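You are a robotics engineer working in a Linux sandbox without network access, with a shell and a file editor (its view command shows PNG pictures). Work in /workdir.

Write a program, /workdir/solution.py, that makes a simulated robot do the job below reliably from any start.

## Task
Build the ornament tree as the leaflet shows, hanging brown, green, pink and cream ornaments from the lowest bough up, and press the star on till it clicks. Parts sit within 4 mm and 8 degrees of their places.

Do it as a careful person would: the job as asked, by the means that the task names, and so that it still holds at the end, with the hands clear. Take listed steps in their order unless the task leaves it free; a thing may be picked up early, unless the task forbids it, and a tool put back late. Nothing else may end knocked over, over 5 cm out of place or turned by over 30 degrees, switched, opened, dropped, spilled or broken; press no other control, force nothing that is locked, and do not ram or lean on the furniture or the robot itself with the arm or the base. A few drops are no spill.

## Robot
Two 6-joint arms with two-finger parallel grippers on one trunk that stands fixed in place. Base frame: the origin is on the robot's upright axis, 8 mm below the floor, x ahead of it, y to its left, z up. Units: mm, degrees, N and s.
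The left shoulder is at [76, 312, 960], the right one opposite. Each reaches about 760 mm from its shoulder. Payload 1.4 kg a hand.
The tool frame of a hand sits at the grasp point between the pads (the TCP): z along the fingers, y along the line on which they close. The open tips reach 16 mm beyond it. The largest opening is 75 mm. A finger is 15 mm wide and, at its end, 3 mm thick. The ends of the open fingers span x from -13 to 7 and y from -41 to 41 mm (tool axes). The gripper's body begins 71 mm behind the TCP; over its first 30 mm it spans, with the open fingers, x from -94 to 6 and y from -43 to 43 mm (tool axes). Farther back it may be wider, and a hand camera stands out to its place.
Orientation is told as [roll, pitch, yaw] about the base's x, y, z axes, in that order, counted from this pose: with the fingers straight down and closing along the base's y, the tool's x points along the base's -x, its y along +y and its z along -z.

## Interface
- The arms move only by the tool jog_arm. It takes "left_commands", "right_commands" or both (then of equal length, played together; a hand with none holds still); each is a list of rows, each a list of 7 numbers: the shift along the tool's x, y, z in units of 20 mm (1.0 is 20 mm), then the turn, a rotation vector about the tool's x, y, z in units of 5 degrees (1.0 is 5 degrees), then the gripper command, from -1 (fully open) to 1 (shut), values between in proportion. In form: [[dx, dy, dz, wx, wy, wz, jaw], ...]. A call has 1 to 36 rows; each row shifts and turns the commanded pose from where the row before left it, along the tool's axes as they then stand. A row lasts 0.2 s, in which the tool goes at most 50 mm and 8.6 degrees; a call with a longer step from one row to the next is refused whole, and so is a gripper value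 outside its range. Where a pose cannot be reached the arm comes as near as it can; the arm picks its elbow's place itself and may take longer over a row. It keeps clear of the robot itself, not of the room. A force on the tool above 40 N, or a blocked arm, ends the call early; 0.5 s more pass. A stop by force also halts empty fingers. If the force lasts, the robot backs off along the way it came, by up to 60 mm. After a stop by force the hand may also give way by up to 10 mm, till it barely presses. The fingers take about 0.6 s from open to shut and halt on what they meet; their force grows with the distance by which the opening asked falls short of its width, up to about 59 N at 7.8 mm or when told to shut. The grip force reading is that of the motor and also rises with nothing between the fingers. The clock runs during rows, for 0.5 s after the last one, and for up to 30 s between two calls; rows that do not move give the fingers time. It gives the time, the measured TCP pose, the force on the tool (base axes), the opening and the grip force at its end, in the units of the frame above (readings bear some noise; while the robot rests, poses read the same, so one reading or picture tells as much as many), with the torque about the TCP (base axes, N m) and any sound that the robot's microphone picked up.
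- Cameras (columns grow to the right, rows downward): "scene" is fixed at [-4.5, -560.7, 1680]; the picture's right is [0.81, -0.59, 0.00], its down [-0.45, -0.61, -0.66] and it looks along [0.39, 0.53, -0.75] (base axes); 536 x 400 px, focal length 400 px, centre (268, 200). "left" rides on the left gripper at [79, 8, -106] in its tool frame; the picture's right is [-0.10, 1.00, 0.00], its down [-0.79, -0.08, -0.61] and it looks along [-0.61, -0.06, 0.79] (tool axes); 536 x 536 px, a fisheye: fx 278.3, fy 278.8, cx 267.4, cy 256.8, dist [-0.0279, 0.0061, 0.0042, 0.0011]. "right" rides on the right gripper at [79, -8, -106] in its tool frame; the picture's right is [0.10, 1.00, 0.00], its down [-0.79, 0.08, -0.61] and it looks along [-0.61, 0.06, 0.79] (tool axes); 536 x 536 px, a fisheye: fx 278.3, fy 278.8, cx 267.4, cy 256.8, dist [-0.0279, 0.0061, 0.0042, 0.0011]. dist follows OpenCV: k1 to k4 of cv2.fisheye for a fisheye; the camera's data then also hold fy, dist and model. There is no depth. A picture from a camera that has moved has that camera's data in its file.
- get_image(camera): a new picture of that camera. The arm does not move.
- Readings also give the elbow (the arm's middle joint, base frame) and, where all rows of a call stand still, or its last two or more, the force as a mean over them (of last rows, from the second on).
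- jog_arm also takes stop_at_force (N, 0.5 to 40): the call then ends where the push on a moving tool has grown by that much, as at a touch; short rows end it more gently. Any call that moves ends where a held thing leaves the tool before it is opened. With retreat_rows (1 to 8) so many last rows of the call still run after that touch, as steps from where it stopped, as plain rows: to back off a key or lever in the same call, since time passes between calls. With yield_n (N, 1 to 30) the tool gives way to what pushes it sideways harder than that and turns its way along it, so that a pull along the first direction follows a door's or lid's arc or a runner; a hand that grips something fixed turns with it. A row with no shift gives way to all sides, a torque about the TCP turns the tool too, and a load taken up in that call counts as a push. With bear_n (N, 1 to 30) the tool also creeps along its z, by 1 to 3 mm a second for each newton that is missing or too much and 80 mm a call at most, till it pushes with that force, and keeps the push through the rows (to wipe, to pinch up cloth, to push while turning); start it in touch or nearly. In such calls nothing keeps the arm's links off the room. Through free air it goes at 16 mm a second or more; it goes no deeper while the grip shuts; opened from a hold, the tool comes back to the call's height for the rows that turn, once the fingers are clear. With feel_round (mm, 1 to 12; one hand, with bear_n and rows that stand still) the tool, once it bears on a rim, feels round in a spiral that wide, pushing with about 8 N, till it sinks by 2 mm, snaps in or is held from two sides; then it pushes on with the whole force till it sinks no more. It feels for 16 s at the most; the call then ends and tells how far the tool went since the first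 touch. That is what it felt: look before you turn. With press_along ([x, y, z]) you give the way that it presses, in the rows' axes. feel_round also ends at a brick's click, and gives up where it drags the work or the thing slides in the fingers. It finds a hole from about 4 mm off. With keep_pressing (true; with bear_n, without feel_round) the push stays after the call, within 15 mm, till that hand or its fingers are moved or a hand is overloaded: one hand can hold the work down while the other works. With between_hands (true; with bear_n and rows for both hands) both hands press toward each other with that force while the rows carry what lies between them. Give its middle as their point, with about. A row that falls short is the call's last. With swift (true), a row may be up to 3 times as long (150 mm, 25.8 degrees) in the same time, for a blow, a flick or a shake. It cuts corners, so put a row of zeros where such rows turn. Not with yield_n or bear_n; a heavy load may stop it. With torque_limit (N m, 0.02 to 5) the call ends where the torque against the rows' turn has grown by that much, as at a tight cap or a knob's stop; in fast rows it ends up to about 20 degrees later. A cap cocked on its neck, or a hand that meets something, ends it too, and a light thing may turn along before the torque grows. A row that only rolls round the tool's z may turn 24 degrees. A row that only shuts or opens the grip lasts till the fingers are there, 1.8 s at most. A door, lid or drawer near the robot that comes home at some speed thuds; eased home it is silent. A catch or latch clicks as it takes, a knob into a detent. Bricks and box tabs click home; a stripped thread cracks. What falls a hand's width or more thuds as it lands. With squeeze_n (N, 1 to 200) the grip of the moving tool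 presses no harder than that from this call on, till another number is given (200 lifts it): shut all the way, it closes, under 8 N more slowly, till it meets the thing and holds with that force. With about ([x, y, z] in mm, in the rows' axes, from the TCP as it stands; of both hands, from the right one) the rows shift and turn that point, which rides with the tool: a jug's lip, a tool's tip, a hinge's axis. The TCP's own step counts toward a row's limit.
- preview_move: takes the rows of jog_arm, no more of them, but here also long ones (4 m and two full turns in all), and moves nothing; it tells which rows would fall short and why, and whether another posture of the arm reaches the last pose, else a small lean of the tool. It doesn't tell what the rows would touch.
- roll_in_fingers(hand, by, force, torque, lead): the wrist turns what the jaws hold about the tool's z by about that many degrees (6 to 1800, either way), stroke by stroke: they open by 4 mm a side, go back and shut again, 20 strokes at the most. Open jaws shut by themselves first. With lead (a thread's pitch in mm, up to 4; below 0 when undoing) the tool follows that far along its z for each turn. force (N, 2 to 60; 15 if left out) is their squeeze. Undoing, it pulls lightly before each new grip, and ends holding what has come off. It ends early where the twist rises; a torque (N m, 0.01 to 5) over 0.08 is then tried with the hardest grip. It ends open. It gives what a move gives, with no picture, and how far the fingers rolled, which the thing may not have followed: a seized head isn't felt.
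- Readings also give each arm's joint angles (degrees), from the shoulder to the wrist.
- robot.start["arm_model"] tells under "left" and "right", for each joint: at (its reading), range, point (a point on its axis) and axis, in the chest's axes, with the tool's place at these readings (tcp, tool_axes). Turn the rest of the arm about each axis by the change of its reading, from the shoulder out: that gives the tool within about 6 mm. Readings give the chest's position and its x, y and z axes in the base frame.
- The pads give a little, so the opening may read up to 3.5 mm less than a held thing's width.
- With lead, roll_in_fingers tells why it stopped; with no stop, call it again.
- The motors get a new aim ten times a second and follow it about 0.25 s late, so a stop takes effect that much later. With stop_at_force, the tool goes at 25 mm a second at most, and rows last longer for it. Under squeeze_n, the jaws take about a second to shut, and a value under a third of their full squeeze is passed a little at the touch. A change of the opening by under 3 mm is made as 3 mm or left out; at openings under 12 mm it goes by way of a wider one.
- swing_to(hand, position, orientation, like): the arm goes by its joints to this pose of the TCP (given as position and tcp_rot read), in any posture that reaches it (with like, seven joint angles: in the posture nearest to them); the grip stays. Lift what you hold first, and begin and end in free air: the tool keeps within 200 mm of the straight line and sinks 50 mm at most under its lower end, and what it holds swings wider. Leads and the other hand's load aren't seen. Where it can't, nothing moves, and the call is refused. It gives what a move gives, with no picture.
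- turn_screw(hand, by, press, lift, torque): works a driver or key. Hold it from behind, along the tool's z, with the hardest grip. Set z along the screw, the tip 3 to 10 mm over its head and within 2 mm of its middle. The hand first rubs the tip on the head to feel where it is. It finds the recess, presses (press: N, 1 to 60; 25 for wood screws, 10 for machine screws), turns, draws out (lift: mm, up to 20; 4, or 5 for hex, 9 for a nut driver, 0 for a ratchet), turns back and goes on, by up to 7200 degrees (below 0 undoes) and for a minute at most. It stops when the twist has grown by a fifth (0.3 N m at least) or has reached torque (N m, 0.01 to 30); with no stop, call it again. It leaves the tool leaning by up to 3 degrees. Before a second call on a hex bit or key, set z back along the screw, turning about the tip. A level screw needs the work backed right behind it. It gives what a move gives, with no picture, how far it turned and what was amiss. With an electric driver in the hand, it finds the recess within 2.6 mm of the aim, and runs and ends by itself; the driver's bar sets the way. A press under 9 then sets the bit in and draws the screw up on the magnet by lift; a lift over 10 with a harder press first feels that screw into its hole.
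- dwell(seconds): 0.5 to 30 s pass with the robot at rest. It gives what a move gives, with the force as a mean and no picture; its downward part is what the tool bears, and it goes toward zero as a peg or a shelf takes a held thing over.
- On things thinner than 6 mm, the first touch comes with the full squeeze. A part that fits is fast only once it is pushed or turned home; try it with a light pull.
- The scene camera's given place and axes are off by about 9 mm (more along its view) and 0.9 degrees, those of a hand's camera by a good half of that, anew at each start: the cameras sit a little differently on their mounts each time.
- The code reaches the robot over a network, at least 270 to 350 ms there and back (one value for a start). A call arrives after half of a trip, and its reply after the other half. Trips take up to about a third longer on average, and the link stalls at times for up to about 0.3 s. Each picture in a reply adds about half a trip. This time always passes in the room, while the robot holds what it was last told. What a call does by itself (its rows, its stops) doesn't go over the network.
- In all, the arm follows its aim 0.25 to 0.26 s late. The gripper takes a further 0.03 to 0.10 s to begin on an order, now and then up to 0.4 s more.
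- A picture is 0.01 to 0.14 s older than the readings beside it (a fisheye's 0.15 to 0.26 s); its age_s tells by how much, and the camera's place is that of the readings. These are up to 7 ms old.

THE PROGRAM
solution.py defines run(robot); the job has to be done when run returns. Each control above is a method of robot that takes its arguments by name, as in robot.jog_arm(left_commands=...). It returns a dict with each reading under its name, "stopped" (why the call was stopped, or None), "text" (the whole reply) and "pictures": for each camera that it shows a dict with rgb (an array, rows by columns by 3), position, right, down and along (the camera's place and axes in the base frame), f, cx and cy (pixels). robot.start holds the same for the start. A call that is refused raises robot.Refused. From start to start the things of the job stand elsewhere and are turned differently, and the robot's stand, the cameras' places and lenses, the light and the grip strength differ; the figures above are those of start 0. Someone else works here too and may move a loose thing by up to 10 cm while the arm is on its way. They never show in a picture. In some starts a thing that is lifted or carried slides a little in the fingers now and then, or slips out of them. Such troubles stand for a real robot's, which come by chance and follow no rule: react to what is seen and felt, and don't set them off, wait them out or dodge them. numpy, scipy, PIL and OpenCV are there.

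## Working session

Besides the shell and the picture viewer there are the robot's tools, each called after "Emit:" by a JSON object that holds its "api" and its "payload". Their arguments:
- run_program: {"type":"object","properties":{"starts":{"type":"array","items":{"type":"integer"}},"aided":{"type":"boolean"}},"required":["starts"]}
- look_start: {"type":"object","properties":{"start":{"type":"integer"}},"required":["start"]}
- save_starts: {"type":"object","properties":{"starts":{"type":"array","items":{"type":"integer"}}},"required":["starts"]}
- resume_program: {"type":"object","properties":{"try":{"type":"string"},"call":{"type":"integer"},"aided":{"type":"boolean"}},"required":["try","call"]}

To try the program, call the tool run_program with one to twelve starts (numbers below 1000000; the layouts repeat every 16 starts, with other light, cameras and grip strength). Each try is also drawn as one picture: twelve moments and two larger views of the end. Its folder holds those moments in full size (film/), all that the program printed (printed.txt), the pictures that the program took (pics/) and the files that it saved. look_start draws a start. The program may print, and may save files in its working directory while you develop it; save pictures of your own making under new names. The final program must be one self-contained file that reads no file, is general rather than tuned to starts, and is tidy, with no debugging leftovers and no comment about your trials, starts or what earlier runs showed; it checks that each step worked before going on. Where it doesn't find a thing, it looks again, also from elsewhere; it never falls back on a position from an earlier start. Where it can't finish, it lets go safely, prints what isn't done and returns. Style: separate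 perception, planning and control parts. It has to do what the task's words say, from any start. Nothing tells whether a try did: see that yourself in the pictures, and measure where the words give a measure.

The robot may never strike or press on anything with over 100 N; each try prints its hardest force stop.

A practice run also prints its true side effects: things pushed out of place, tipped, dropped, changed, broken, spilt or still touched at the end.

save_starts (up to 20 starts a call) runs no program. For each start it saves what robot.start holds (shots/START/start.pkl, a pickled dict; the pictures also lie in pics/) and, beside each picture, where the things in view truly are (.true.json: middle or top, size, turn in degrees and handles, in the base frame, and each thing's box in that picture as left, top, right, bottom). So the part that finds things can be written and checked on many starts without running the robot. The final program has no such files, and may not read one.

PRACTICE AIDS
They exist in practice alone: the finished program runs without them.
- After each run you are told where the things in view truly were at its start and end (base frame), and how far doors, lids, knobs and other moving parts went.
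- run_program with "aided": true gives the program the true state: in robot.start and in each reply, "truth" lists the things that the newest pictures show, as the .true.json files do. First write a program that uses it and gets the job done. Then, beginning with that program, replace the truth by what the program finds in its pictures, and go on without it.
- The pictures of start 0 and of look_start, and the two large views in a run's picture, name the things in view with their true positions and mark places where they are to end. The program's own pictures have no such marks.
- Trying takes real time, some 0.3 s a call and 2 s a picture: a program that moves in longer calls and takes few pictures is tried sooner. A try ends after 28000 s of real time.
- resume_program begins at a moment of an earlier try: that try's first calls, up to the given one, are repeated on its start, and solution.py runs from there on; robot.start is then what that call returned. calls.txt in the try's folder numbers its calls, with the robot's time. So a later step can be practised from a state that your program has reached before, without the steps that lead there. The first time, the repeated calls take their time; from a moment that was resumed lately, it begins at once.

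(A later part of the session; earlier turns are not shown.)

```bash
cd /workdir && cp -r src src_033 && PYTHONPATH=. python3 /tmp/e.py && cat src/g_world.py src/o_scout.py
```

```text
FAINT, SEEN, CLEAR = 0.3, 0.42, 0.6


@dataclass(eq=False)
class Part:
    kind: Kind
    pose: np.ndarray
    refusals: int = 0
    spin_known: bool = True

    @property
    def place(self):
        return self.pose[:3, 3]

    @property
    def blocks(self):
        return [block.carried(self.pose) for block in self.kind.blocks]


def without_holes(shape):
    return Shape(shape.solids, shape.wires)


def squeezed(load, opening):
    """A held part's shape; paper gives way between the fingers."""
    shape = load.kind.shape
    if load.kind.family != "ornament":
        return shape
    (body, cap), closing = shape.solids, load.pose[1, :3]
    corners = body.corners - (1 - opening / ORNAMENT) * np.outer(body.corners @ closing, closing)
    return replace(shape, solids=[Solid(body.material, corners), cap])


def slips(load, pictures):
    """Poses (tool frame) that a part may have slipped into: it turns most easily about the line on which the fingers close."""
    kind, tool, random = load.kind, pictures[0].tool, np.random.default_rng(0)
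    if kind.turned:
        return turn(EY, [15, -15, 32, -32, 55, -55, 80, -80]) @ load.pose
    poses = nudged(frame(), random.normal(0, (3, 0, 3, 10, 40, 10), (3000, 6))) @ load.pose
    if kind.family == "ornament":
        poses = poses @ turn(EZ, random.uniform(-90, 90, len(poses)))
    match = (RingMatch if kind.family == "ornament" else ColourMatch)(kind, pictures)
    return inverse(tool) @ match.breed(tool @ poses, [0.3, 0.3, 0.3, 1, 1, 1], 4)


def fit_load(load, spot, pictures, others=(), unsure=False):
    """Fits a part that is gripped at a spot, with other guesses, to the holding hand's picture and the other hand's.

    Gives the pictures as placed in the holder's reckoning, and the guesses at the part and the hand.
    """
    kind, tool, hand, shape = load.kind, pictures[0].tool, hand_screen(pictures[0]), squeezed(load, pictures[0].opening)

    def centred(pose, spread):
        return Guess(shape, tool @ frame(-apply(pose, spot) * EY) @ pose, spread, tool[:3, :3], shade=0.2)

    def best_of(poses):
        rivals = [centred(pose, (4, 0.7, 4, 12, 12, 12)) for pose in poses]
        best_fit(rivals, pictures, 9, (EXACT, STEADY), [hand, *others])
        slides = norm([apply(inverse(tool) @ rival.pose, spot) for rival in rivals] - apply(load.pose, spot))
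        scores = [rival.evidence for rival in rivals] - (slides / 4) ** 2 + 3 * (np.arange(len(rivals)) == 0)
        return inverse(tool) @ rivals[scores.argmax()].pose

    pose = load.pose
    if unsure:
        pictures = fit([hand], pictures, 8, (EXACT, OTHER_ARM), [Guess(shape, tool @ pose), *others])
        pose = best_of([pose, *slips(load, pictures)])
        pose = best_of(pose @ kind.lookalikes[::2 if kind.family == "bough" else 1])
    held = centred(pose, (2, 1, 2, 3, 6, 3))
    views = fit([held, *others, hand], pictures, 8 if unsure else 6, (EXACT, OTHER_ARM))
    if held.support < (FAINT + SEEN) / 2:
        raise Setback(f"the {kind.name} is not to be seen in the fingers")
    pose = inverse(tool) @ held.pose
    if kind.turned and held.seen.get("hole", 0) < SEEN:
        pose[:3, :3] = axes_along(pose[:3, 2], load.pose[:3, 0])
    else:
        load.spin_known |= unsure
    load.pose = pose
    return views, [held, hand]


class World:
    """What is known of the table: furniture, stand, loose parts, and by step the parts built in (stand frame)."""

    def __init__(self, pictures, cloud, stand):
        self.stand, self.height, self.built, self.mirages = stand, stand[2, 3] - POST - DISC, {}, []
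        self.table = find_table(pictures, self.height)
        depth, width, top = self.table.half
        room = [box((-900, width + 30, -300), (900, width + 300, 1200)),
                box((depth + 30, -900, -300), (depth + 300, 900, 1200)),
                box((-depth, -width - 600, 0), (depth, -width, top + 30)),
                box((-depth, -width - 600, 0), (depth, -width - 100, top + 160))]
        self.leaflet = find_leaflet(cloud, self.table, self.height)
        self.fixtures = [self.table, self.leaflet, *(block.carried(self.table.pose) for block in room)]
        self.take_stock(pictures)

    def take_stock(self, pictures):
        """Finds the boards and all loose parts afresh."""
        self.boards, self.loose = find_boards(pictures, self.table, self.height), []
        self.boards += [drum(24, 0, BOARD / 2 + SEAT).carried(self.boards[1].pose @ frame([x, y, 0]))
                        for x, y in itertools.product(SEAT_ROWS, SEAT_COLUMNS)]
        self.boards += [Block(self.boards[0].pose @ frame(place), (16, 4, RAIL / 2)) for place in RAILS]
        for kind in KIT:
            for merit, part in self.suspects(kind, pictures, self.missing(kind) + 1) if self.missing(kind) else ():
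                if merit > SEEN and self.missing(kind) and self.vacant(part.place):
                    self.loose.append(part)

    def missing(self, kind):
        return KIT[kind] - sum(part.kind is kind for part in self.loose + self.tree)

    def vacant(self, place):
        return all(norm(place - part.place) > 24 for part in self.loose + self.tree)

    def floors(self, kind):
        return self.height + np.array([0, BOARD] + [BOARD + RAIL] * (kind.family == "bough"))

    def suspects(self, kind, pictures, count):
        """(merit, part) for what might be parts of a kind that are not known yet, the likeliest first."""
        taken = widened((block for part in self.loose + self.tree for block in part.blocks), 3)
        taken += [drum(92 if kind is TRUNK else 14, -POST - DISC, 0).carried(self.stand), replace(self.leaflet, radius=25)]
        found = find_parts(kind, pictures, self.table, self.floors(kind), taken, 6 if kind.family == "bough" else count)
        parts = [(merit, Part(kind, guess.pose)) for merit, guess in found]
        return [(merit, part) for merit, part in parts if merit > (CLEAR if self.disproved(part) > 1 else 0.2)]

    def disproved(self, part):
        """How often a close look has found no such part in this place."""
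        return sum(mirage.kind is part.kind and norm(mirage.place - part.place) < 20 for mirage in self.mirages)

    def examine(self, part, pictures):
        """Takes a loose part's pose from close pictures, or forgets it; tells whether it is still there."""
        kind = part.kind
        _, found = settle(kind, pictures, part.place, self.floors(kind))
        starts = [part.pose] + ([found.pose] if found else [])
        best = best_fit([Guess(kind.shape, start @ twin, (5, 5, 4, 8, 8, 15)) for start in starts for twin in kind.lookalikes],
                        pictures, 5)
        if best.merit > SEEN:
            stands = abs(best.pose[2, 2]) > 0.995
            part.pose = upright(best.pose) if stands else best.pose
            part.spin_known = not kind.turned or stands and best.seen.get("hole", 0) > SEEN
        else:
            self.loose.remove(part)
            self.mirages.append(part)
        return best.merit > SEEN

    def square_up(self, pictures):
        """Takes the place and turn of the square post from close pictures; tells whether it is still there."""
        shape = self.tree_guess().shape
        yaws = range(-80, 91, 10) if shape.wires else (0, 22, 45, -22)
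        best = best_fit([Guess(shape, self.stand @ turn(EZ, yaw), (8, 8, 4, 0.5, 0.5, 20)) for yaw in yaws], pictures, 10, ROAMING)
        there = best.merit > (SEEN if shape.wires else CLEAR)
        if there:
            twins = best.pose @ QUARTERS[::1 + bool(shape.wires)]
            self.stand = upright(twins[np.argmax(twins[:, :3, 0] @ self.stand[:3, 0])])
        return there

    def tree_guess(self, without=None):
        solids, wires = list(STAND.solids), []
        for part in self.built.values():
            if part is not without:
                hangs = part.kind.family == "ornament"
                solids += [Solid("" if hangs else s.material, apply(part.pose, s.corners)) for s in part.kind.shape.solids]
                wires += [apply(part.pose, wire) for wire in part.kind.shape.wires if not hangs]
        return Guess(replace(STAND, solids=solids, wires=wires), self.stand, (5, 5, 3, 0.4, 0.4, 1.5 if wires else 0.2))

    def scaffold(self, step):
        """Guesses at the tree and, apart from it, at the bough that a step's ornament goes on."""
        limb = self.built.get(step.limb)
        boughs = [Guess(without_holes(limb.kind.shape), self.stand @ limb.pose, (4, 4, 3, 2, 2, 2))] if limb else []
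        return [self.tree_guess(limb), *boughs]

    def anchor(self, step):
        """The frame in which a step's way counts: that of the stand, but for the play of an ornament's bough."""
        return self.stand @ self.built[step.limb].pose @ inverse(step.limb.way[-1]) if step.limb else self.stand

    def adopt(self, step, scaffold, pictures, screens):
        """Takes over the poses of a fitted scaffold, after trying the post a width aside and the bough tipped either way."""
        rivals = [replace(scaffold[0], pose=scaffold[0].pose @ frame(6.5 * aside)) for aside in (0 * EX, EX, -EX, EY, -EY)]
        tree = scaffold[0] = best_fit(rivals, pictures, 4, screens=[*scaffold[1:], *screens])
        limb = self.built.get(step.limb)
        if limb:
            pose = tree.pose @ upright(limb.pose)
            rivals = [Guess(scaffold[1].shape, pose @ turn(EY, tilt), (0.7, 0.7, 1, 0.7, 2, 2), pose[:3, :3], shade=0.1)
                      for tilt in (0, TIPPING, -TIPPING)]
            scaffold[1] = best_fit(rivals, pictures, 6, screens=[tree, *screens])
        if scaffold[-1].merit < SEEN:
            raise Setback(f"the place of the {step.kind.name} is not to be seen")
        self.stand = upright(tree.pose)
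        if limb:
            self.stand = frame(scaffold[1].pose[:3, 3] - apply(self.stand, limb.place)) @ self.stand
            limb.pose = inverse(self.stand) @ scaffold[1].pose

    def confirm(self, step, pictures):
        """Counts a step's part as built in if the pictures show it in its place."""
        kind, scaffold = step.kind, self.scaffold(step)
        screens = [Guess(kind.shape, self.anchor(step) @ step.way[-1])]
        pictures = fit(scaffold, pictures, 10, screens=screens)
        self.adopt(step, scaffold, pictures, screens)
        place = upright(inverse(self.stand) @ self.anchor(step) @ step.way[-1])
        yaws = {"bough": (0, 5, -5, 12, -12), "ornament": (0, 25, -25)}.get(kind.family, [0])
        rivals = [Guess(without_holes(kind.shape), self.stand @ place @ turn(EZ, yaw), (4, 4, 4, 4, 4, 10), shade=0.1)
                  for yaw in yaws]
        guess = best_fit(rivals, pictures, 7, screens=scaffold)
        pose = inverse(self.stand) @ guess.pose
        if guess.merit > SEEN and norm((pose - place)[:3, 3] / [12, 12, 12 if kind.family == "ornament" else 6]) < 1:
            self.built[step] = Part(kind, place)
            if kind.family == "bough":
                swivel = bearing(pose[:3, 0]) - bearing(place[:3, 0])
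                play = np.clip(wrap(swivel), -PLAY, PLAY)
                self.stand, self.built[step].pose = self.stand @ turn(EZ, swivel - play), place @ turn(EZ, play)
        return step in self.built

    def twist(self, trinket, picture):
        """How far an ornament is turned on its hook; None if the picture does not show its ring."""
        shape, tree = trinket.kind.shape, self.tree_guess(trinket)
        views = fit([tree], [picture], 8, screens=[Guess(shape, self.stand @ trinket.pose)])
        pose, fits = frame(apply(tree.pose, trinket.place), (self.stand @ trinket.pose)[:3, :3]), []
        for yaw in range(-45, 46, 15):
            guess = Guess(shape, pose @ turn(EZ, yaw), (3, 3, 3, 1.5, 1.5, 15), shade=0.1)
            fit([guess], views, 5, screens=[tree])
            twist = bearing((inverse(pose) @ guess.pose)[:3, 0])
            # What seems to be a ring along the bough is the hook.
            if guess.seen.get("wire", 0) > FAINT and abs(twist) < 60:
                fits.append((guess.merit, twist))
        return max(fits)[1] if fits else None

    def swivels(self, square):
        """For each bough that is built in, how far it is turned from lying along or across a bearing."""
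        return {limb: wrap(bearing((self.stand @ limb.pose)[:3, 0]) - square, 90)
                for limb in self.built.values() if limb.kind.family == "bough"}

    def square_bearing(self):
        """The bearing of the post's faces, which the boughs tell better than the post itself."""
        rough = bearing(self.stand[:3, 0])
        return rough + np.median(list(self.swivels(rough).values()))

    def askew(self, square, tolerance):
        """(bough, swivel), from the lowest up, for those whose play on the post takes their hooks too far aside."""
        return [(limb, swivel) for limb, swivel in self.swivels(square).items()
                if np.degrees(tolerance / limb.kind.shape.wires[0][1, 0]) < abs(swivel) < 2 * PLAY]

    def bed(self, part):
        """What a loose part lies on, reckoned from the part itself."""
        level = part.kind.lowest(part.pose)
        on_rails = part.kind.family == "bough" and level > self.height + BOARD + 4 and part.pose[2, 2] > 0.95
        floor = drum(130 if on_rails else 60, -20, 0).carried(frame([*part.place[:2], level - on_rails * (RAIL + 2)]))
        return [floor] + [box((-31, -17, -14), (31, 17, -6)).carried(part.pose)] * bool(on_rails)

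    @property
    def tree(self):
        return [Part(part.kind, self.stand @ part.pose) for part in self.built.values()]

    def blocks(self, without=None):
        loose = [block for part in self.loose if part is not without for block in part.blocks]
        built = [block for part in self.built.values() if part is not without for block in part.blocks]
        return ROBOT_BODY + self.fixtures + self.boards + loose + [block.carried(self.stand) for block in STAND_BLOCKS + built]


# =============================================================================
# The job: looking
# =============================================================================

def telling_points(part):
    """The points of a part that tell most about how it is turned."""
    if part.kind.family == "ornament":
        return apply(part.pose, part.kind.shape.wires[0][:-1:8])
    if part.kind.family == "star":
        return apply(part.pose, np.array([[0, 0, -STAR_TUBE], [0, 0, -30], [15, 0, 0], [-15, 0, 0]]))
    return apply(part.pose, part.kind.shape.holes[int(part.pose[2, 2] < 0)])


class Scout(Crew):
    """Takes the pictures that keep the knowledge of the table up to date."""

    def __init__(self, robot):
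        super().__init__(robot)
        # The directions from which the held part has been seen, and how the two arms' reckonings differ there.
        self.views, self.discord = [], frame()

    def overview(self, jitter):
        """Pictures of the whole table, from postures that differ from the usual ones by up to the jitter."""
        pictures = []
        for arm in self.arms:
            self.go(arm, PARKED)
        for arm in self.arms:
            if not arm.load:
                arm.open_to(75)
                postures = SURVEY + self.random.uniform(-jitter, jitter, SURVEY.shape) * [1, 0.3, 0.3, 0.3, 1, 1]
                for joints in postures[arm.space(self.blocks()).clearance(postures) > 0]:
                    self.travel(arm, joints)
                    pictures.append(arm.picture())
                self.travel(arm, PARKED)
        return pictures

    def survey(self, jitter):
        """Calibrates the arms and finds all that is on the table."""
        self.unfold()
        pictures = self.overview(jitter)
        models = {hand: ArmModel(hand) for hand in HANDS}
        calibration = Calibration(pictures, models)
        stand, views = find_stand(pictures)
        calibration.level(np.degrees(np.cross(EZ, stand[:3, 2])), views)
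        self.world = World(pictures, calibration.cloud, find_stand(pictures)[0])
        for arm in self.arms:
            arm.model = models[arm.hand]
        for kind in KIT:
            self.follow_up(kind, pictures)

    def follow_up(self, kind, pictures):
        """Looks closely at whatever might be a missing part of a kind."""
        world = self.world
        for _, part in world.suspects(kind, pictures, 6)[:3] if world.missing(kind) > 0 else ():
            if world.missing(kind) and world.vacant(part.place):
                world.loose.append(part)
                self.examine(part)

    def two_views(self, part, points, slope, distance):
        """Pictures of a part from two directions; a bough is seen from its sides, where its hooks tell up from down."""
        def broadside(toward):
            return -4 * abs(toward @ part.pose[:3, 0]) * (part.kind.family == "bough")

        def aside(toward, direction, degrees):
            return -abs(angle(toward, direction) - degrees) / 15

        arm = self.nearest(part.place)
        first = self.look(arm, points, lambda toward: broadside(toward) + aside(toward, EZ, slope), part, distance)
        second = self.look(arm, points, lambda toward: broadside(toward) + aside(toward, EZ, slope) / 3
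                           + 1.25 * aside(toward, first.eye - part.place, 45), part, distance)
        return [first, second]

    def examine(self, part):
        return self.world.examine(part, self.two_views(part, np.vstack([telling_points(part), [part.place] * 2]), 20, 160))

    def find(self, kind):
        """A loose part of a kind, freshly examined; the table is searched anew if any such part has gone astray."""
        world = self.world
        for jitter in (0, 4, 12):
            if jitter or world.missing(kind) > 0:
                pictures = self.overview(jitter)
                world.take_stock(pictures)
                self.follow_up(kind, pictures)
            parts = [part for part in world.loose if part.kind is kind]
            if parts:
                part = min(parts, key=lambda part: (part.refusals, norm(part.place - world.stand[:3, 3])))
                if self.examine(part):
                    return part
        raise Setback(f"found no {kind.name}")

    def circle_post(self, distance):
        """Pictures of the post from four directions that differ in how they meet its faces."""
        points, bearings, pictures = apply(self.world.stand, np.array([[0, 0, 0], [0, 0, -50]])), [], []

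        def novelty(toward):
            apart = np.min([abs(wrap(bearing(toward) - seen, 90)) for seen in bearings], 0, initial=22)
            return apart / 8 - abs(toward[:, 2] - 0.35)

        for _ in range(4):
            pictures.append(self.look(self.nearest(points[0]), points, novelty, distance=distance))
            bearings.append(bearing(pictures[-1].eye - points[0]))
        return pictures

    def study_post(self):
        """Measures the stand from near by; it is looked for anew if it is not where it was."""
        world = self.world
        distance = 220 if len(world.built) > 1 else 140
        if not world.square_up(self.circle_post(distance)):
            world.stand = upright(find_stand(self.overview(4), world.tree_guess().shape)[0])
            if not world.square_up(self.circle_post(distance)):
                raise Setback("the post is not to be seen")

    def watch(self, arm, points=(), keep_off=()):
        """Turns the other camera on a held part, across the holding hand's view and unlike the views of it so far."""
        held = Part(arm.load.kind, arm.tool @ arm.load.pose)
        own, axis = unit(apply(arm.tool, CAMERA) - held.place), held.pose[:3, 2] * np.sign(held.pose[2, 2])
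        steep = {"trunk": 0.7, "bead": 0.7, "bough": 0.55}.get(held.kind.family, 0.35)

        def rate(toward):
            repeats = sum(np.exp(-(angle(toward @ held.pose[:3, :3], seen) / 25) ** 2) for seen in self.views)
            return -2 * (toward @ own) ** 2 - 12 * steep * (toward @ axis - steep) ** 2 - 2 * repeats

        other, sight = self.other(arm), Cluster(np.linspace([*held.place, 15], [*apply(arm.tool, CAMERA), 0], 10))
        self.face(other, np.vstack([telling_points(held), *points]), rate, keep_off=[sight, *keep_off])
        self.views.append(apply(inverse(held.pose) @ other.tool, CAMERA))
        self.discord = frame()

    def regard(self, arm, others=(), unsure=False):
        """Finds out with both cameras how a part lies in the fingers, and fits other guesses along with it."""
        own, other = arm.picture(), self.other(arm).picture()
        reckoned = other.pose
        other.move_to(self.discord @ reckoned)
        pictures, screens = fit_load(arm.load, arm.grasp.spot[0], [own, other], others, unsure)
        self.discord = pictures[1].pose @ inverse(reckoned)
        return pictures, screens

    def confirm(self, step):
        """Tells whether a step's part is in its place."""
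        world = self.world
        part = Part(step.kind, world.stand @ step.way[-1])
        world.loose.append(part)
        try:
            slope = {"bough": 40, "trunk": 80}.get(step.kind.family, 65)
            pictures = self.two_views(part, apply(part.pose, spread_out(step.kind.corners, 6)), slope, 190)
        finally:
            world.loose.remove(part)
        return world.confirm(step, pictures)

    def twist(self, trinket):
        """How far an ornament is turned on its hook, as seen from above with its ring a slim oval; None if that is not seen."""
        part = Part(trinket.kind, self.world.stand @ trinket.pose)

        def rate(slant, toward):
            return -abs(abs(angle(toward, part.pose[:3, 0]) - 90) - slant) / 7 - 4 * abs(toward @ part.pose[:3, 1]) + toward[:, 2]

        for slant in (25, 38):
            picture = self.look(self.nearest(part.place), telling_points(part), partial(rate, slant), trinket, 130)
            if (twist := self.world.twist(trinket, picture)) is not None:
                return twist

    def review(self):
        """Looks over the ornaments once more, and takes those that no longer hang off the list of built parts."""
        world, pictures = self.world, self.circle_post(260)
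        for step in [step for step in world.built if step.kind.family == "ornament"]:
            del world.built[step]
            if not world.confirm(step, pictures):
                self.confirm(step)
```

```bash
cd /workdir && cat src/e_kit.py src/m_ctl.py src/n_crew.py src/x.py src/y6.py
```

```text
# =============================================================================
# Perception: the kit
# =============================================================================

POST, PIN, DISC, DOME, BOARD, RAIL = 225.0, 16.0, 16.0, 5.5, 18.0, 8.0
ORNAMENT, RING_HEIGHT, RING_HALF = 44.0, 42.0, (0.0, 11.05, 11.7)
# A hook's root, dip and tip, from the end of the bough.
HOOK = np.array([[0, 0, 4.4], [13.4, 0, -1], [27, 0, 7]])
STAR_TUBE = 44.0
# How far a bough can turn and tip on the post.
PLAY, TIPPING = 3.0, 2.4
SEAT, SEAT_ROWS, SEAT_COLUMNS = 8.0, (-111, -37, 37, 111), (90, 10)
RAILS = [(x, y + dy, (BOARD + RAIL) / 2) for x, y in ((99, 0), (36, 0), (-27, 0), (-90, 55)) for dy in (28, -28)]
BOARD_HALF = (141.0, 136.0, BOARD / 2)
LEAFLET = (430.0, 330.0)


def circle(radius, count=24):
    return radius * rotation(np.linspace(0, 360, count + 1)[:, None] * EZ)[:, :, 0]


def lathe(*profile):
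    return np.concatenate([circle(1.005 * radius) + height * EZ for radius, height in profile])


def globe(radius, height=0.0):
    return lathe(*((radius * np.cos(a), height + radius * np.sin(a)) for a in np.radians(np.linspace(-89, 89, 9))))


def mirrored(*corners):
    return np.array([np.multiply(c, signs) for c in corners for signs in itertools.product((1.0, -1.0), repeat=3)])


def square_holes(height):
    rims = mirrored((5.2, 5.2, height - 1.2))
    return [rims[::2], rims[1::2]]


def drum(radius, low, high, rounding=0.0):
    return Block(frame([0, 0, (low + high) / 2]), np.subtract([radius, radius, (high - low) / 2], rounding), rounding, True)


def widened(blocks, by):
    return [replace(block, radius=block.radius + by) for block in blocks]


def spread_out(points, count):
    chosen, away = [], norm(points)
    for _ in range(count):
        chosen.append(points[away.argmax()])
        away = np.minimum(away, norm(points - chosen[-1])) if len(chosen) > 1 else norm(points - chosen[0])
    return np.array(chosen)


def leaning(tilts, spins):
    return turn(EY, tilts)[:, None] @ turn(EZ, spins)


@dataclass(eq=False)
class Kind:
    """A kind of part, in a frame that stands upright on the finished tree."""

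    name: str
    family: str
    shape: Shape
    blocks: list
    spheres: np.ndarray
    alike: np.ndarray
    rests: np.ndarray
    height: float = 0.0

    @property
    def material(self):
        return self.shape.solids[0].material

    @property
    def turned(self):
        """Whether only its square hole tells how it is spun."""
        return self.family in ("trunk", "bead")

    @property
    def lookalikes(self):
        """Turns that leave the outline much the same."""
        if self.family == "bough":
            return turn(EX, [0, 90, 180, 270])
        return turn(EZ, {"ornament": [0, 45, 90, -45], "star": [0]}.get(self.family, [0, 30, -30]))

    @cached_property
    def corners(self):
        return np.concatenate([solid.corners for solid in self.shape.solids] + list(self.shape.wires))

    @cached_property
    def probes(self):
        """Points within the part, by the material that they should show, and points just outside it."""
        random, inside = np.random.default_rng(0), {}
        points = random.uniform(self.corners.min(0) - 8, self.corners.max(0) + 8, (8000, 3))
        depths = [(points @ solid.planes[:, :3].T + solid.planes[:, 3]).max(1) for solid in self.shape.solids]
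        for material in dict.fromkeys(solid.material for solid in self.shape.solids):
            depth = np.min([d for d, solid in zip(depths, self.shape.solids) if solid.material == material], 0)
            inside[material] = spread_out(points[(depth < -1.5) & (depth > -6)], 60 if material == self.material else 10)
        if self.shape.wires:
            inside["wire"] = np.concatenate([along_line(wire, 4)[0] for wire in self.shape.wires])
        return inside, spread_out(points[abs(np.min(depths, 0) - 4) < 1.5], 90)

    def lowest(self, pose):
        return apply(pose, self.corners)[..., 2].min(-1)


def bough(name, length):
    hooks = [(HOOK + length * EX) * [sign, 1, 1] for sign in (1, -1)]
    shape = Shape([Solid("fir", mirrored((16, 12, 5.8), (length, 5.5, 5.8)))], hooks, square_holes(6.3))
    blocks = [Block(frame(), (16 + share * (length - 16), 14 - 6.5 * share, 6)) for share in (0.25, 0.5, 0.75, 1)]
    spheres = [(x, 0, 0, 7) for x in np.linspace(-length - 21, length + 21, int(length / 5) + 5)]
    return Kind(name, "bough", shape, blocks + [Block(frame(3 * EZ), (length + 28, 1, 5))], np.array(spheres),
                turn(EZ, [0, 180]), leaning((0, 90, 180), [90]), 12.0)


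def ornament(name, material, body):
    ring = circle(1, 32)[:, ::-1] * RING_HALF + RING_HEIGHT * EZ
    blocks = [Block(frame(), radius=22), Block(frame(25 * EZ), radius=6),
              drum(13, -1.5, 1.5).carried(frame(RING_HEIGHT * EZ) @ turn(EY, 90))]
    spheres = np.array([(0, 0, 0, 22), (0, 0, 25, 6), *((*point, 2) for point in ring[:-1:4])])
    return Kind(name, "ornament", Shape([Solid(material, body), Solid("wood", globe(5.7, 25))], [ring]), blocks, spheres,
                turn(EZ, [0, 180]), leaning((0, 35, 70, 101, 124), range(0, 180, 15)))


def star():
    kite = np.array([(x, y, z) for y in (4.9, -4.9) for x, z in ((0, 30), (8.2, 11.3), (-8.2, 11.3), (0, -14))])
    solids = [Solid("gold", apply(turn(EY, 72 * k), kite)) for k in range(5)]
    solids.append(Solid("gold", lathe((4.8, -8), (9.9, -20), (9.9, -STAR_TUBE))))
    points = [turn(EY, 72 * k) @ frame(19 * EZ) for k in range(5)]
    blocks = [drum(10, -STAR_TUBE, -10), drum(15, -5, 5).carried(turn(EX, 90)), *(Block(pose, (2, 3, 7), 2) for pose in points)]
    spheres = [(0, 0, -35, 10.5), (0, 0, -22, 10), (0, 0, 0, 8), *((*apply(pose, 5 * EZ), 6) for pose in points)]
    return Kind("star", "star", Shape(solids, holes=[circle(3.7) - (STAR_TUBE - 1) * EZ]), blocks, np.array(spheres),
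                turn(EZ, [0, 180]), leaning((55, 75, 95, 115), (55, 75, 90, 90, 105, 125)))


QUARTERS = turn(EZ, [0, 90, 180, 270])
STAND = Shape([Solid("wood", mirrored((5, 5, POST / 2)) - POST / 2 * EZ), Solid("wood", lathe((3.45, 0), (3.45, PIN))),
               Solid("walnut", lathe((22, DOME - POST), (77, -POST), (80, -POST - 3), (80, -POST - 12)))],
              creases=list(apply(QUARTERS, np.array([[5, 5, -POST], [5, 5, -3]]))))
STAND_BLOCKS = [drum(7, -POST, PIN), drum(80, -POST - DISC, -POST), drum(55, -POST, DOME - POST)]
TRUNK = Kind("trunk", "trunk", Shape([Solid("walnut", lathe((19, -32.5), (13.9, 32.5)))], holes=square_holes(32.5)),
             [drum(19, -32.5, -10), drum(17.3, -10, 10), drum(15.8, 10, 32.5)],
             np.array([(0, 0, -15, 19), (0, 0, 0, 17), (0, 0, 18, 16.0)]), QUARTERS, leaning((0, 94.5, 180), range(0, 90, 10)), 65.0)
BARREL = lathe(*((r, sign * z) for sign in (1, -1) for r, z in ((15.4, 0), (14.9, 6), (13.4, 12), (10.2, 17.6))))
BEAD = Kind("bead", "bead", Shape([Solid("wood", BARREL)], holes=square_holes(17.5)), [drum(15.5, -17.5, 17.5, 6)],
            np.array([(0, 0, 3, 15.5), (0, 0, -3, 15.5)]), np.concatenate([QUARTERS, QUARTERS @ turn(EX, 180)]),
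            leaning((0, 90), range(0, 90, 10)), 35.0)
BOUGHS = [bough("longest bough", 97), bough("long bough", 79), bough("short bough", 59), bough("shortest bough", 41)]
DROP = lathe((1, -22), (14.3, -14), (21.4, -5), (20.8, 3), (12.7, 12), (1, 21))
ORNAMENTS = [ornament("brown ball", "brown", globe(21.7)), ornament("green ball", "green", globe(21.7)),
             ornament("pink drop", "pink", DROP), ornament("cream drop", "cream", DROP)]
STAR = star()
KIT = {STAR: 1, BEAD: 3, **dict.fromkeys(BOUGHS, 1), TRUNK: 1, **dict.fromkeys(ORNAMENTS[::-1], 2)}


# =============================================================================
# Control
# =============================================================================

def stated_tool(reply, hand):
    axes = Rotation.from_euler("xyz", reply[hand + "_tcp_rot"], degrees=True).as_matrix()
    return frame(reply[hand + "_position"], axes @ np.diag([-1.0, 1, -1]))


class Arm:
    """One arm, commanded in true poses; its load is a part in the tool frame."""

    def __init__(self, robot, hand):
        self.robot, self.hand = robot, hand
        self.nominal, self.model = ArmModel(hand), ArmModel(hand)
        self.mount = inverse(stated_tool(robot.start, hand)) @ stated_camera(robot.start["pictures"][hand])
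        self.jaw, self.load, self.grasp, self.clicked = -1.0, None, None, False
        self.read(robot.start)
        # The pose last commanded, and the twist by which it leads the tool when nothing touches.
        self.aim, self.lead = self.stated, np.zeros(6)

    def read(self, reply):
        self.reply = reply
        self.stated = stated_tool(reply, self.hand)
        self.readings = self.nominal.solve(self.stated)
        if np.isnan(self.readings).any():
            self.readings = np.delete(reply[self.hand + "_joint angles"], 2)
        self.opening = reply[self.hand + "_grip_width"]
        self.force = np.array(reply[self.hand + "_force"])

    @property
    def joints(self):
        return self.model.joints(self.readings)

    @property
    def tool(self):
        return self.model.tool(self.joints)

    @property
    def hold(self):
        """The grasp as it has turned out."""
        return replace(self.grasp, tool=inverse(self.load.pose)[None], width=np.array([self.opening]))

    def space(self, blocks):
        load = carried_spheres(self.load.pose, self.load.kind.spheres) if self.load else np.zeros((0, 4))
        return Space(self.model, blocks, self.opening, load)

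    @property
    def obstacles(self):
        return self.space([]).obstacles(self.joints)

    def within_reach(self, poses):
        return poses[self.model.slack(self.model.solve(poses)) > 1]

    def jog(self, rows, **options):
        """One call; tells whether it ran to its end."""
        try:
            self.read(self.robot.jog_arm(**{self.hand + "_commands": rows}, **options))
        except self.robot.Refused as refusal:
            raise Setback(f"a move of the {self.hand} arm was refused") from refusal
        text = self.reply["text"]
        self.clicked |= bool(re.search("heard:.*(snap|click)", text))
        through = not self.reply["stopped"] and "out of reach" not in text
        for row in np.array(rows):
            self.aim = self.aim @ frame(20 * row[:3], rotation(5 * row[3:6])) if through else self.stated
        if self.load and (self.opening < 0.4 * self.grasp.width[0] or "left the tool" in text):
            kind, self.load = self.load.kind, None
            raise Setback(f"the {kind.name} slipped out of the {self.hand} hand")
        return through

    def still(self, count):
        return [[0.0] * 6 + [self.jaw]] * count

    def rows(self, poses, push):
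        joints = self.model.solve(np.asarray(poses))
        if np.isnan(joints).any():
            raise Setback("a pose is out of reach")
        rows, last = [], self.aim
        readings = self.model.readings(joints) + np.reshape(push, (-1, 1)) * self.model.give(joints)
        for goal in nudged(self.nominal.tool(readings), self.lead):
            for pose in straight(last, goal, 48, 8.4):
                step, last = inverse(last) @ pose, pose
                rows.append(np.r_[step[:3, 3] / 20, rotation_vector(step) / 5, self.jaw].tolist())
        return rows

    def feel(self, poses, push=0.0, rest=0, **options):
        """Runs through poses in touch with something, pressing down by push; tells whether nothing stopped it."""
        rows = self.rows(poses, push) + self.still(rest)
        return all(self.jog(rows[k:k + 36], **options) for k in range(0, len(rows), 36))

    def follow(self, poses, rest=0, touching=False):
        if not touching:
            if norm(twist_between(self.stated, self.aim) / [6, 6, 6, 1.2, 1.2, 1.2]) > 1:
                self.aim = self.stated
            self.lead = twist_between(self.stated, self.aim)
        if not self.feel(poses, rest=rest):
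            raise (Balk if "would meet" in self.reply["text"] else Setback)(f"the {self.hand} arm was held up on its way")

    def move(self, *poses, step=8.0, **options):
        legs = itertools.pairwise([self.tool, *poses])
        self.follow(np.concatenate([straight(start, end, step, step / 2) for start, end in legs]), **options)

    def reach(self, *poses, step=8.0):
        """Moves through free air and makes up for what the soft joints fall short by."""
        self.move(*poses, step=step)
        for _ in range(2):
            short = twist_between(self.tool, poses[-1])
            if 1.4 < norm(short) < 7:
                self.move(nudged(self.tool, 0.7 * short))

    def open_to(self, width, **options):
        self.jaw = max(1 - width / 37.5, -1)
        self.jog(self.still(1), **options)

    def shut(self, force):
        self.jaw = 1.0
        self.jog(self.still(1), squeeze_n=float(force))

    def picture(self):
        data = self.robot.get_image(camera=self.hand)["pictures"][self.hand]
        return Picture(self.hand, data, self.mount, self.opening, self.model)


class Crew:
    """Both arms, moving and looking clear of each other and of all that is known."""

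    def __init__(self, robot):
        self.arms = [Arm(robot, hand) for hand in HANDS]
        self.random = np.random.default_rng(0)
        self.world = None

    def other(self, arm):
        return self.arms[arm is self.arms[0]]

    @property
    def holder(self):
        return next((arm for arm in self.arms if arm.load), None)

    def nearest(self, place):
        """The free arm that is nearest to a place."""
        return min(self.arms, key=lambda arm: (bool(arm.load), norm(arm.model.base[:3, 3] - place)))

    def blocks(self, without=None):
        return self.world.blocks(without) if self.world else ROBOT_BODY + UNEXPLORED

    def make_room(self, arm, postures):
        """Parks the other arm if it stands near any of these postures."""
        other = self.other(arm)
        if gaps(arm.space([]).spheres(arm.model.links(postures)), other.obstacles).min() < MARGIN:
            self.travel(other, PARKED)

    def travel(self, arm, joints):
        """Moves an arm by a free way; if the robot balks at that, by one that gives its other parts a wider berth."""
        if abs(arm.joints - joints).max() > 0.5:
            other = self.other(arm).obstacles
            space = arm.space(self.blocks() + other)
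            try:
                arm.follow(Trip(space, arm.joints, joints, self.random).poses(), rest=1)
            except Balk:
                arm.follow(Trip(replace(space, shunned=ROBOT_BODY + other), arm.joints, joints, self.random).poses(), rest=1)

    def go(self, arm, joints):
        """Moves an arm once the other one, if it is idle, is parked; arms that cross are undone in the order that works."""
        other = self.other(arm)
        if np.isnan(joints).any():
            raise Setback("a pose is out of reach")
        if not other.load and abs(other.joints - PARKED).max() > 3:
            try:
                self.travel(other, PARKED)
            except Setback:
                self.travel(arm, PARKED)
                self.travel(other, PARKED)
        self.travel(arm, joints)

    def unfold(self):
        for arm in self.arms:
            arm.move(frame([*arm.tool[:2, 3], 1065]) @ tool_axes(0, -25), step=16)
        for arm in self.arms:
            self.travel(arm, PARKED)

    def face(self, arm, points, rate, without=None, distance=160.0, keep_off=()):
        """Turns an arm's camera on some points, from a direction that rate likes."""
        other = self.other(arm)
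        space = arm.space([*self.blocks(), *keep_off, *(other.obstacles if other.load else [])])
        screens = self.blocks(without) + (Space(other.model, [], other.opening).obstacles(other.joints) if other.load else [])
        try:
            self.go(arm, viewpoint(space, arm.joints, points, screens, rate, self.random, distance, 250))
        except Impasse:
            self.go(arm, viewpoint(space, PARKED, points, screens, rate, self.random, distance, 40))

    def look(self, arm, points, rate, without=None, distance=160.0):
        self.face(arm, points, rate, without, distance)
        return arm.picture()


import pickle,time,sys
np.set_printoptions(precision=2,suppress=True,linewidth=170)
PICS=[];JOGS=[]
_jog=Arm.jog
def _j(self,rows,**o):
    try: return _jog(self,rows,**o)
    finally:
        r=self.reply;odd=[l for l in r['text'].splitlines() if l.strip() and not l.startswith(('stops so far','head pan','left_','right_','chest','time_s','left joints','right joints'))]
        print(f"{'!!' if odd else '  '}{r['time_s']:.0f} {self.hand[0]} n{len(rows)}",o or '',self.tool[:3,3].round(1),'lead',twist_between(self.stated,self.aim).round(1),'F',self.force.round(),'w',self.opening,'g',r['left_grasp_force'],r['right_grasp_force'],' '.join(odd)[:300])
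Arm.jog=_j
_pic=Arm.picture
def _p(self):
    p=_pic(self);p.n=len(PICS);p.errors=self.model.errors;p.load=self.load and (self.load.kind.name,self.load.pose,self.grasp.spot[0]);PICS.append(0);pickle.dump([p.__dict__],open(f'p{p.n}.pkl','wb'));return p
Arm.picture=_p
_lv=Calibration.level
def _l(self,*a):
    _lv(self,*a);n=len(self.pictures)/2;both=(sum_by(self.point,1.*(self.view<n)*(self.miss<1))>0)&(sum_by(self.point,1.*(self.view>=n)*(self.miss<1))>0);print('LINKS',both.sum())
Calibration.level=_l
_sv=Scout.survey
def _s(self,j):
    _sv(self,j);W=self.world;print('SURVEY',round(time.process_time()),W.stand[:3,3],{k.name:W.missing(k) for k in KIT if W.missing(k)})
Scout.survey=_s
_cf=World.confirm
def _c(self,step,ps):
    r=_cf(self,step,ps);pickle.dump(dict(stand=self.stand,built=[(p.kind.name,p.pose) for p in self.built.values()],loose=[(p.kind.name,p.pose) for p in self.loose],height=self.height,blocks=[[b.__dict__ for b in x] for x in (self.fixtures,self.boards)]),open(f'w{len(self.built)}.pkl','wb'));return r
World.confirm=_c
NS=[0]
def shot(gs,views,c,half=45,name=''):
    ims=[]
    for p in views:
        u=p.project(c);h=half*278/norm(c-p.eye);s=-150/h;M=np.array([[s,0,150-s*u[0]],[0,s,150-s*u[1]]]);im=cv2.warpAffine(cv2.convertScaleAbs(p.rgb[...,::-1],alpha=1.3),M,(300,300),flags=cv2.INTER_CUBIC)
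        for k,g in enumerate(gs):
            for m in visible_marks(g,gs,p):
                for x in p.project(apply(g.pose,m[1]))*s+M[:,2]: cv2.circle(im,tuple(int(v) for v in np.round(x*4)),3,[(0,0,255),(255,255,0),(255,0,255),(0,255,0)][k%4],-1,cv2.LINE_AA,2)
        cv2.putText(im,f'{NS[0]} {name} {p.hand[0]}{p.n}',(3,14),0,0.45,(255,255,255));ims.append(im)
    cv2.imwrite(f'd{NS[0]:03d}.png',np.hstack(ims));print('shot',NS[0],name,' | '.join(f'{g.support:.2f} '+' '.join(f'{k}{v:.2f}' for k,v in g.seen.items()) for g in gs if g.seen));NS[0]+=1
_fit=fit;LAST={}
def fit(gs,ps,*a,**k):
    v=_fit(gs,ps,*a,**k)
    if sys._getframe(1).f_code.co_name=='best_fit': LAST[id(gs[0])]=v
    return v
_bf=best_fit
def best_fit(r,ps,*a,**k):
    LAST.clear();p0=r[0].pose;g=_bf(r,ps,*a,**k);f=sys._getframe(1).f_code.co_name
    if f=='adopt': print('   limb',round(g.merit,2),twist_between(p0,g.pose).round(1));return g
    if f not in('best_of','find_stand'): shot([g,*k.get('screens',())],LAST[id(g)],g.pose[:3,3],55,f)
    print('   rivals',np.array([x.merit for x in r]),twist_between(p0,g.pose).round(1));return g
_fl=fit_load
def fit_load(load,spot,ps,others=(),unsure=False):
    p0=load.pose;c=ps[0].tool[:3,3]
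    try: v,(g,h)=_fl(load,spot,ps,others,unsure)
    except Setback: shot([Guess(load.kind.shape,ps[0].tool@p0)],ps,c,55,'LOST');raise
    shot([g,*others,h],v,apply(g.pose,15*EZ*(load.kind.family=='ornament')),55,sys._getframe(2).f_code.co_name)
    print('   inhand',twist_between(p0,load.pose).round(1),'discord',(apply(v[1].pose@inverse(ps[1].pose),c)-c).round(1));return v,[g,h]
_co=Trip.corners
def _k(self):
    t=time.process_time()
    try: w=_co(self)
    except Setback: print('NOWAY',self.space.model.side,self.ends.round(1).tolist(),self.room.round());raise
    if len(w)>2: print('   trip',len(w),round(time.process_time()-t),'top',self.space.model.tool(w)[:,2,3].max().round(),'load'*bool(len(self.space.load)))
    return w
Trip.corners=_k
def wrap_(cls,name,before=None,after=None):
    f=getattr(cls,name)
    def g(*a,**k):
        if before: before(*a,**k)
        r=f(*a,**k)
        if after: after(r,*a,**k)
        return r
    setattr(cls,name,g)
def gs_(g): return g.width,g.tool[0,:3,3].round(),g.tool[0,:3,1],g.tool[0,:3,2]
wrap_(Planner,'pick',after=lambda r,s,*a: r and print('PICK',r[1].side,round(r[0],1),s.leeway,r[3],*gs_(r[2])))
wrap_(Builder,'hand_over',lambda s,g,p,m: print('PASS',round(m.merit,1),*gs_(m.grasp)))
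wrap_(Builder,'place',lambda s,a,r,l: print('ROUTE',a.hand,round(r.cost,1)))
wrap_(Builder,'line_up',after=lambda r,s,a,r0,l: r is not r0 and print('REROUTE',r and round(r.cost,1)))
def _aa(r,s,arm,route,**k):
    if sys._getframe(2).f_code.co_name=='enter': print('ENTRY',twist_between(r[1]@arm.load.pose,arm.tool@arm.load.pose).round(1))
    else: print('HOVER',twist_between(arm.tool,r[0]).round(1))
wrap_(Builder,'aim_at',after=_aa)
wrap_(Builder,'find_pin',after=lambda r,*a: norm(r[:3,3])>0 and print('PECK',r[:3,3]))
wrap_(Builder,'thread',after=lambda r,s,arm,seat: print('SEAT',twist_between(seat,arm.tool).round(1)))
wrap_(Builder,'press_on',after=lambda r,s,arm,seat: print('PRESS',twist_between(seat,arm.tool).round(1)))
wrap_(Builder,'advance',lambda s,st: print('=====',st[0].kind.name,s.arms[0].reply['time_s'],round(time.process_time()),time.strftime('%T')))
wrap_(World,'confirm',after=lambda r,*a: print('CONFIRM',r))
wrap_(Builder,'nudge',lambda s,l,w: print('NUDGE',l.kind.name,round(w,1)))
wrap_(Scout,'review',after=lambda r,s: print('REVIEW',len(s.world.built),np.array(list(s.world.swivels(0).values())).round(1),round(wrap(bearing(s.world.stand[:3,0]),90),1)))
_sh=shoving
def shoving(*a):
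    r=_sh(*a);print('SHOVE',r[0],r[2]);return r
_run=run
def run(robot):
    import traceback
    try: _run(robot)
    except Exception as e:
        print('Giving CRASH',traceback.format_exc());sys.stdout.flush();sys.tracebacklimit=0;raise RuntimeError('crash, see log.txt') from None
def _run(robot):
    B=Builder(robot);B.survey(0);W=B.world;S=leaflet_stages();rng=np.random.default_rng(int(W.stand[0,3]*100))
    def rep(tag,arm):
        r=arm.reply;c='crack' in r['text']
        print('EXP',tag,'w',r['left_grip_width'],r['right_grip_width'],'g',r['left_grasp_force'],r['right_grasp_force'],'F',np.round(r['left_force']),np.round(r['right_force']),'CRACK'*c);return c
    lg=B.let_go;gr=B.grip;m0=rng.integers(5)
    for i in range(8):
        try:
            st=S[2+3*(3-i%4)];mode=(i+m0)%5;part=min((p for p in W.loose if p.kind is st[0].kind),key=lambda p:p.refusals)
            if not B.examine(part): continue
            pl=Planner([a.model for a in B.arms],{s:W.stand for s in st},W.blocks(part),W.table,B.random)
            _,model,grasp,spare=pl.pick(part,W.bed(part));arm=B.arms[model.side<0];B.take(arm,part,grasp,spare);print('EXP ====',part.kind.name,mode);rep('held',arm)
            if mode==0:
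                for f in [*range(5,21),23,26,30,35,40,50]:
                    arm.shut(f);c=rep(f'one {f}',arm);arm.jog(arm.still(4))
                    if c or 'crack' in arm.reply['text'] and rep('later',arm): break
            else:
                def let_go(g):
                    t=B.other(g);rep('both',t);t.jog(t.still(5));rep('wait',t)
                    if mode==1:
                        for f in range(5,21):
                            t.shut(f);c=rep(f'taker {f}',t);g.shut(f)
                            if rep(f'giver {f}',g) or c: break
                    if mode==2:
                        for k in range(8):
                            t.jog([[0,0.1,0,0,0,0,1.]])
                            if rep(f'side {2*k+2}',t): break
                    if mode==3:
                        for k in range(8):
                            t.jog([[0,0,0.1,0,0,0,1.]])
                            if rep(f'ahead {2*k+2}',t): break
                    g.load=None;g.open_to(55);rep('opened',g);lg(g)
                def grip(t,k,g):
                    if mode==4: d=rng.uniform(4,8);t.jog([[0,d/20,0,0,0,0,t.jaw]]);print('EXP offset',d)
                    gr(t,k,g)
                B.let_go=let_go;B.grip=grip
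                pl=Planner([a.model for a in B.arms],{s:W.stand for s in st},W.blocks(),W.table,B.random)
                m=next(pl.meetings(arm.model,arm.hold,pl.grasps.carrying+B.random.random(len(pl.grasps.tool))));B.hand_over(arm,pl,m)
            B.let_go=lg;B.grip=gr;B.put_down(B.holder);W.loose[-1].refusals=9
        except (Setback,TypeError,StopIteration,ValueError,AttributeError) as e:
            print('EXP setback',repr(e));B.let_go=lg;B.grip=gr
            for a in B.arms: a.load=None;a.open_to(75)
```

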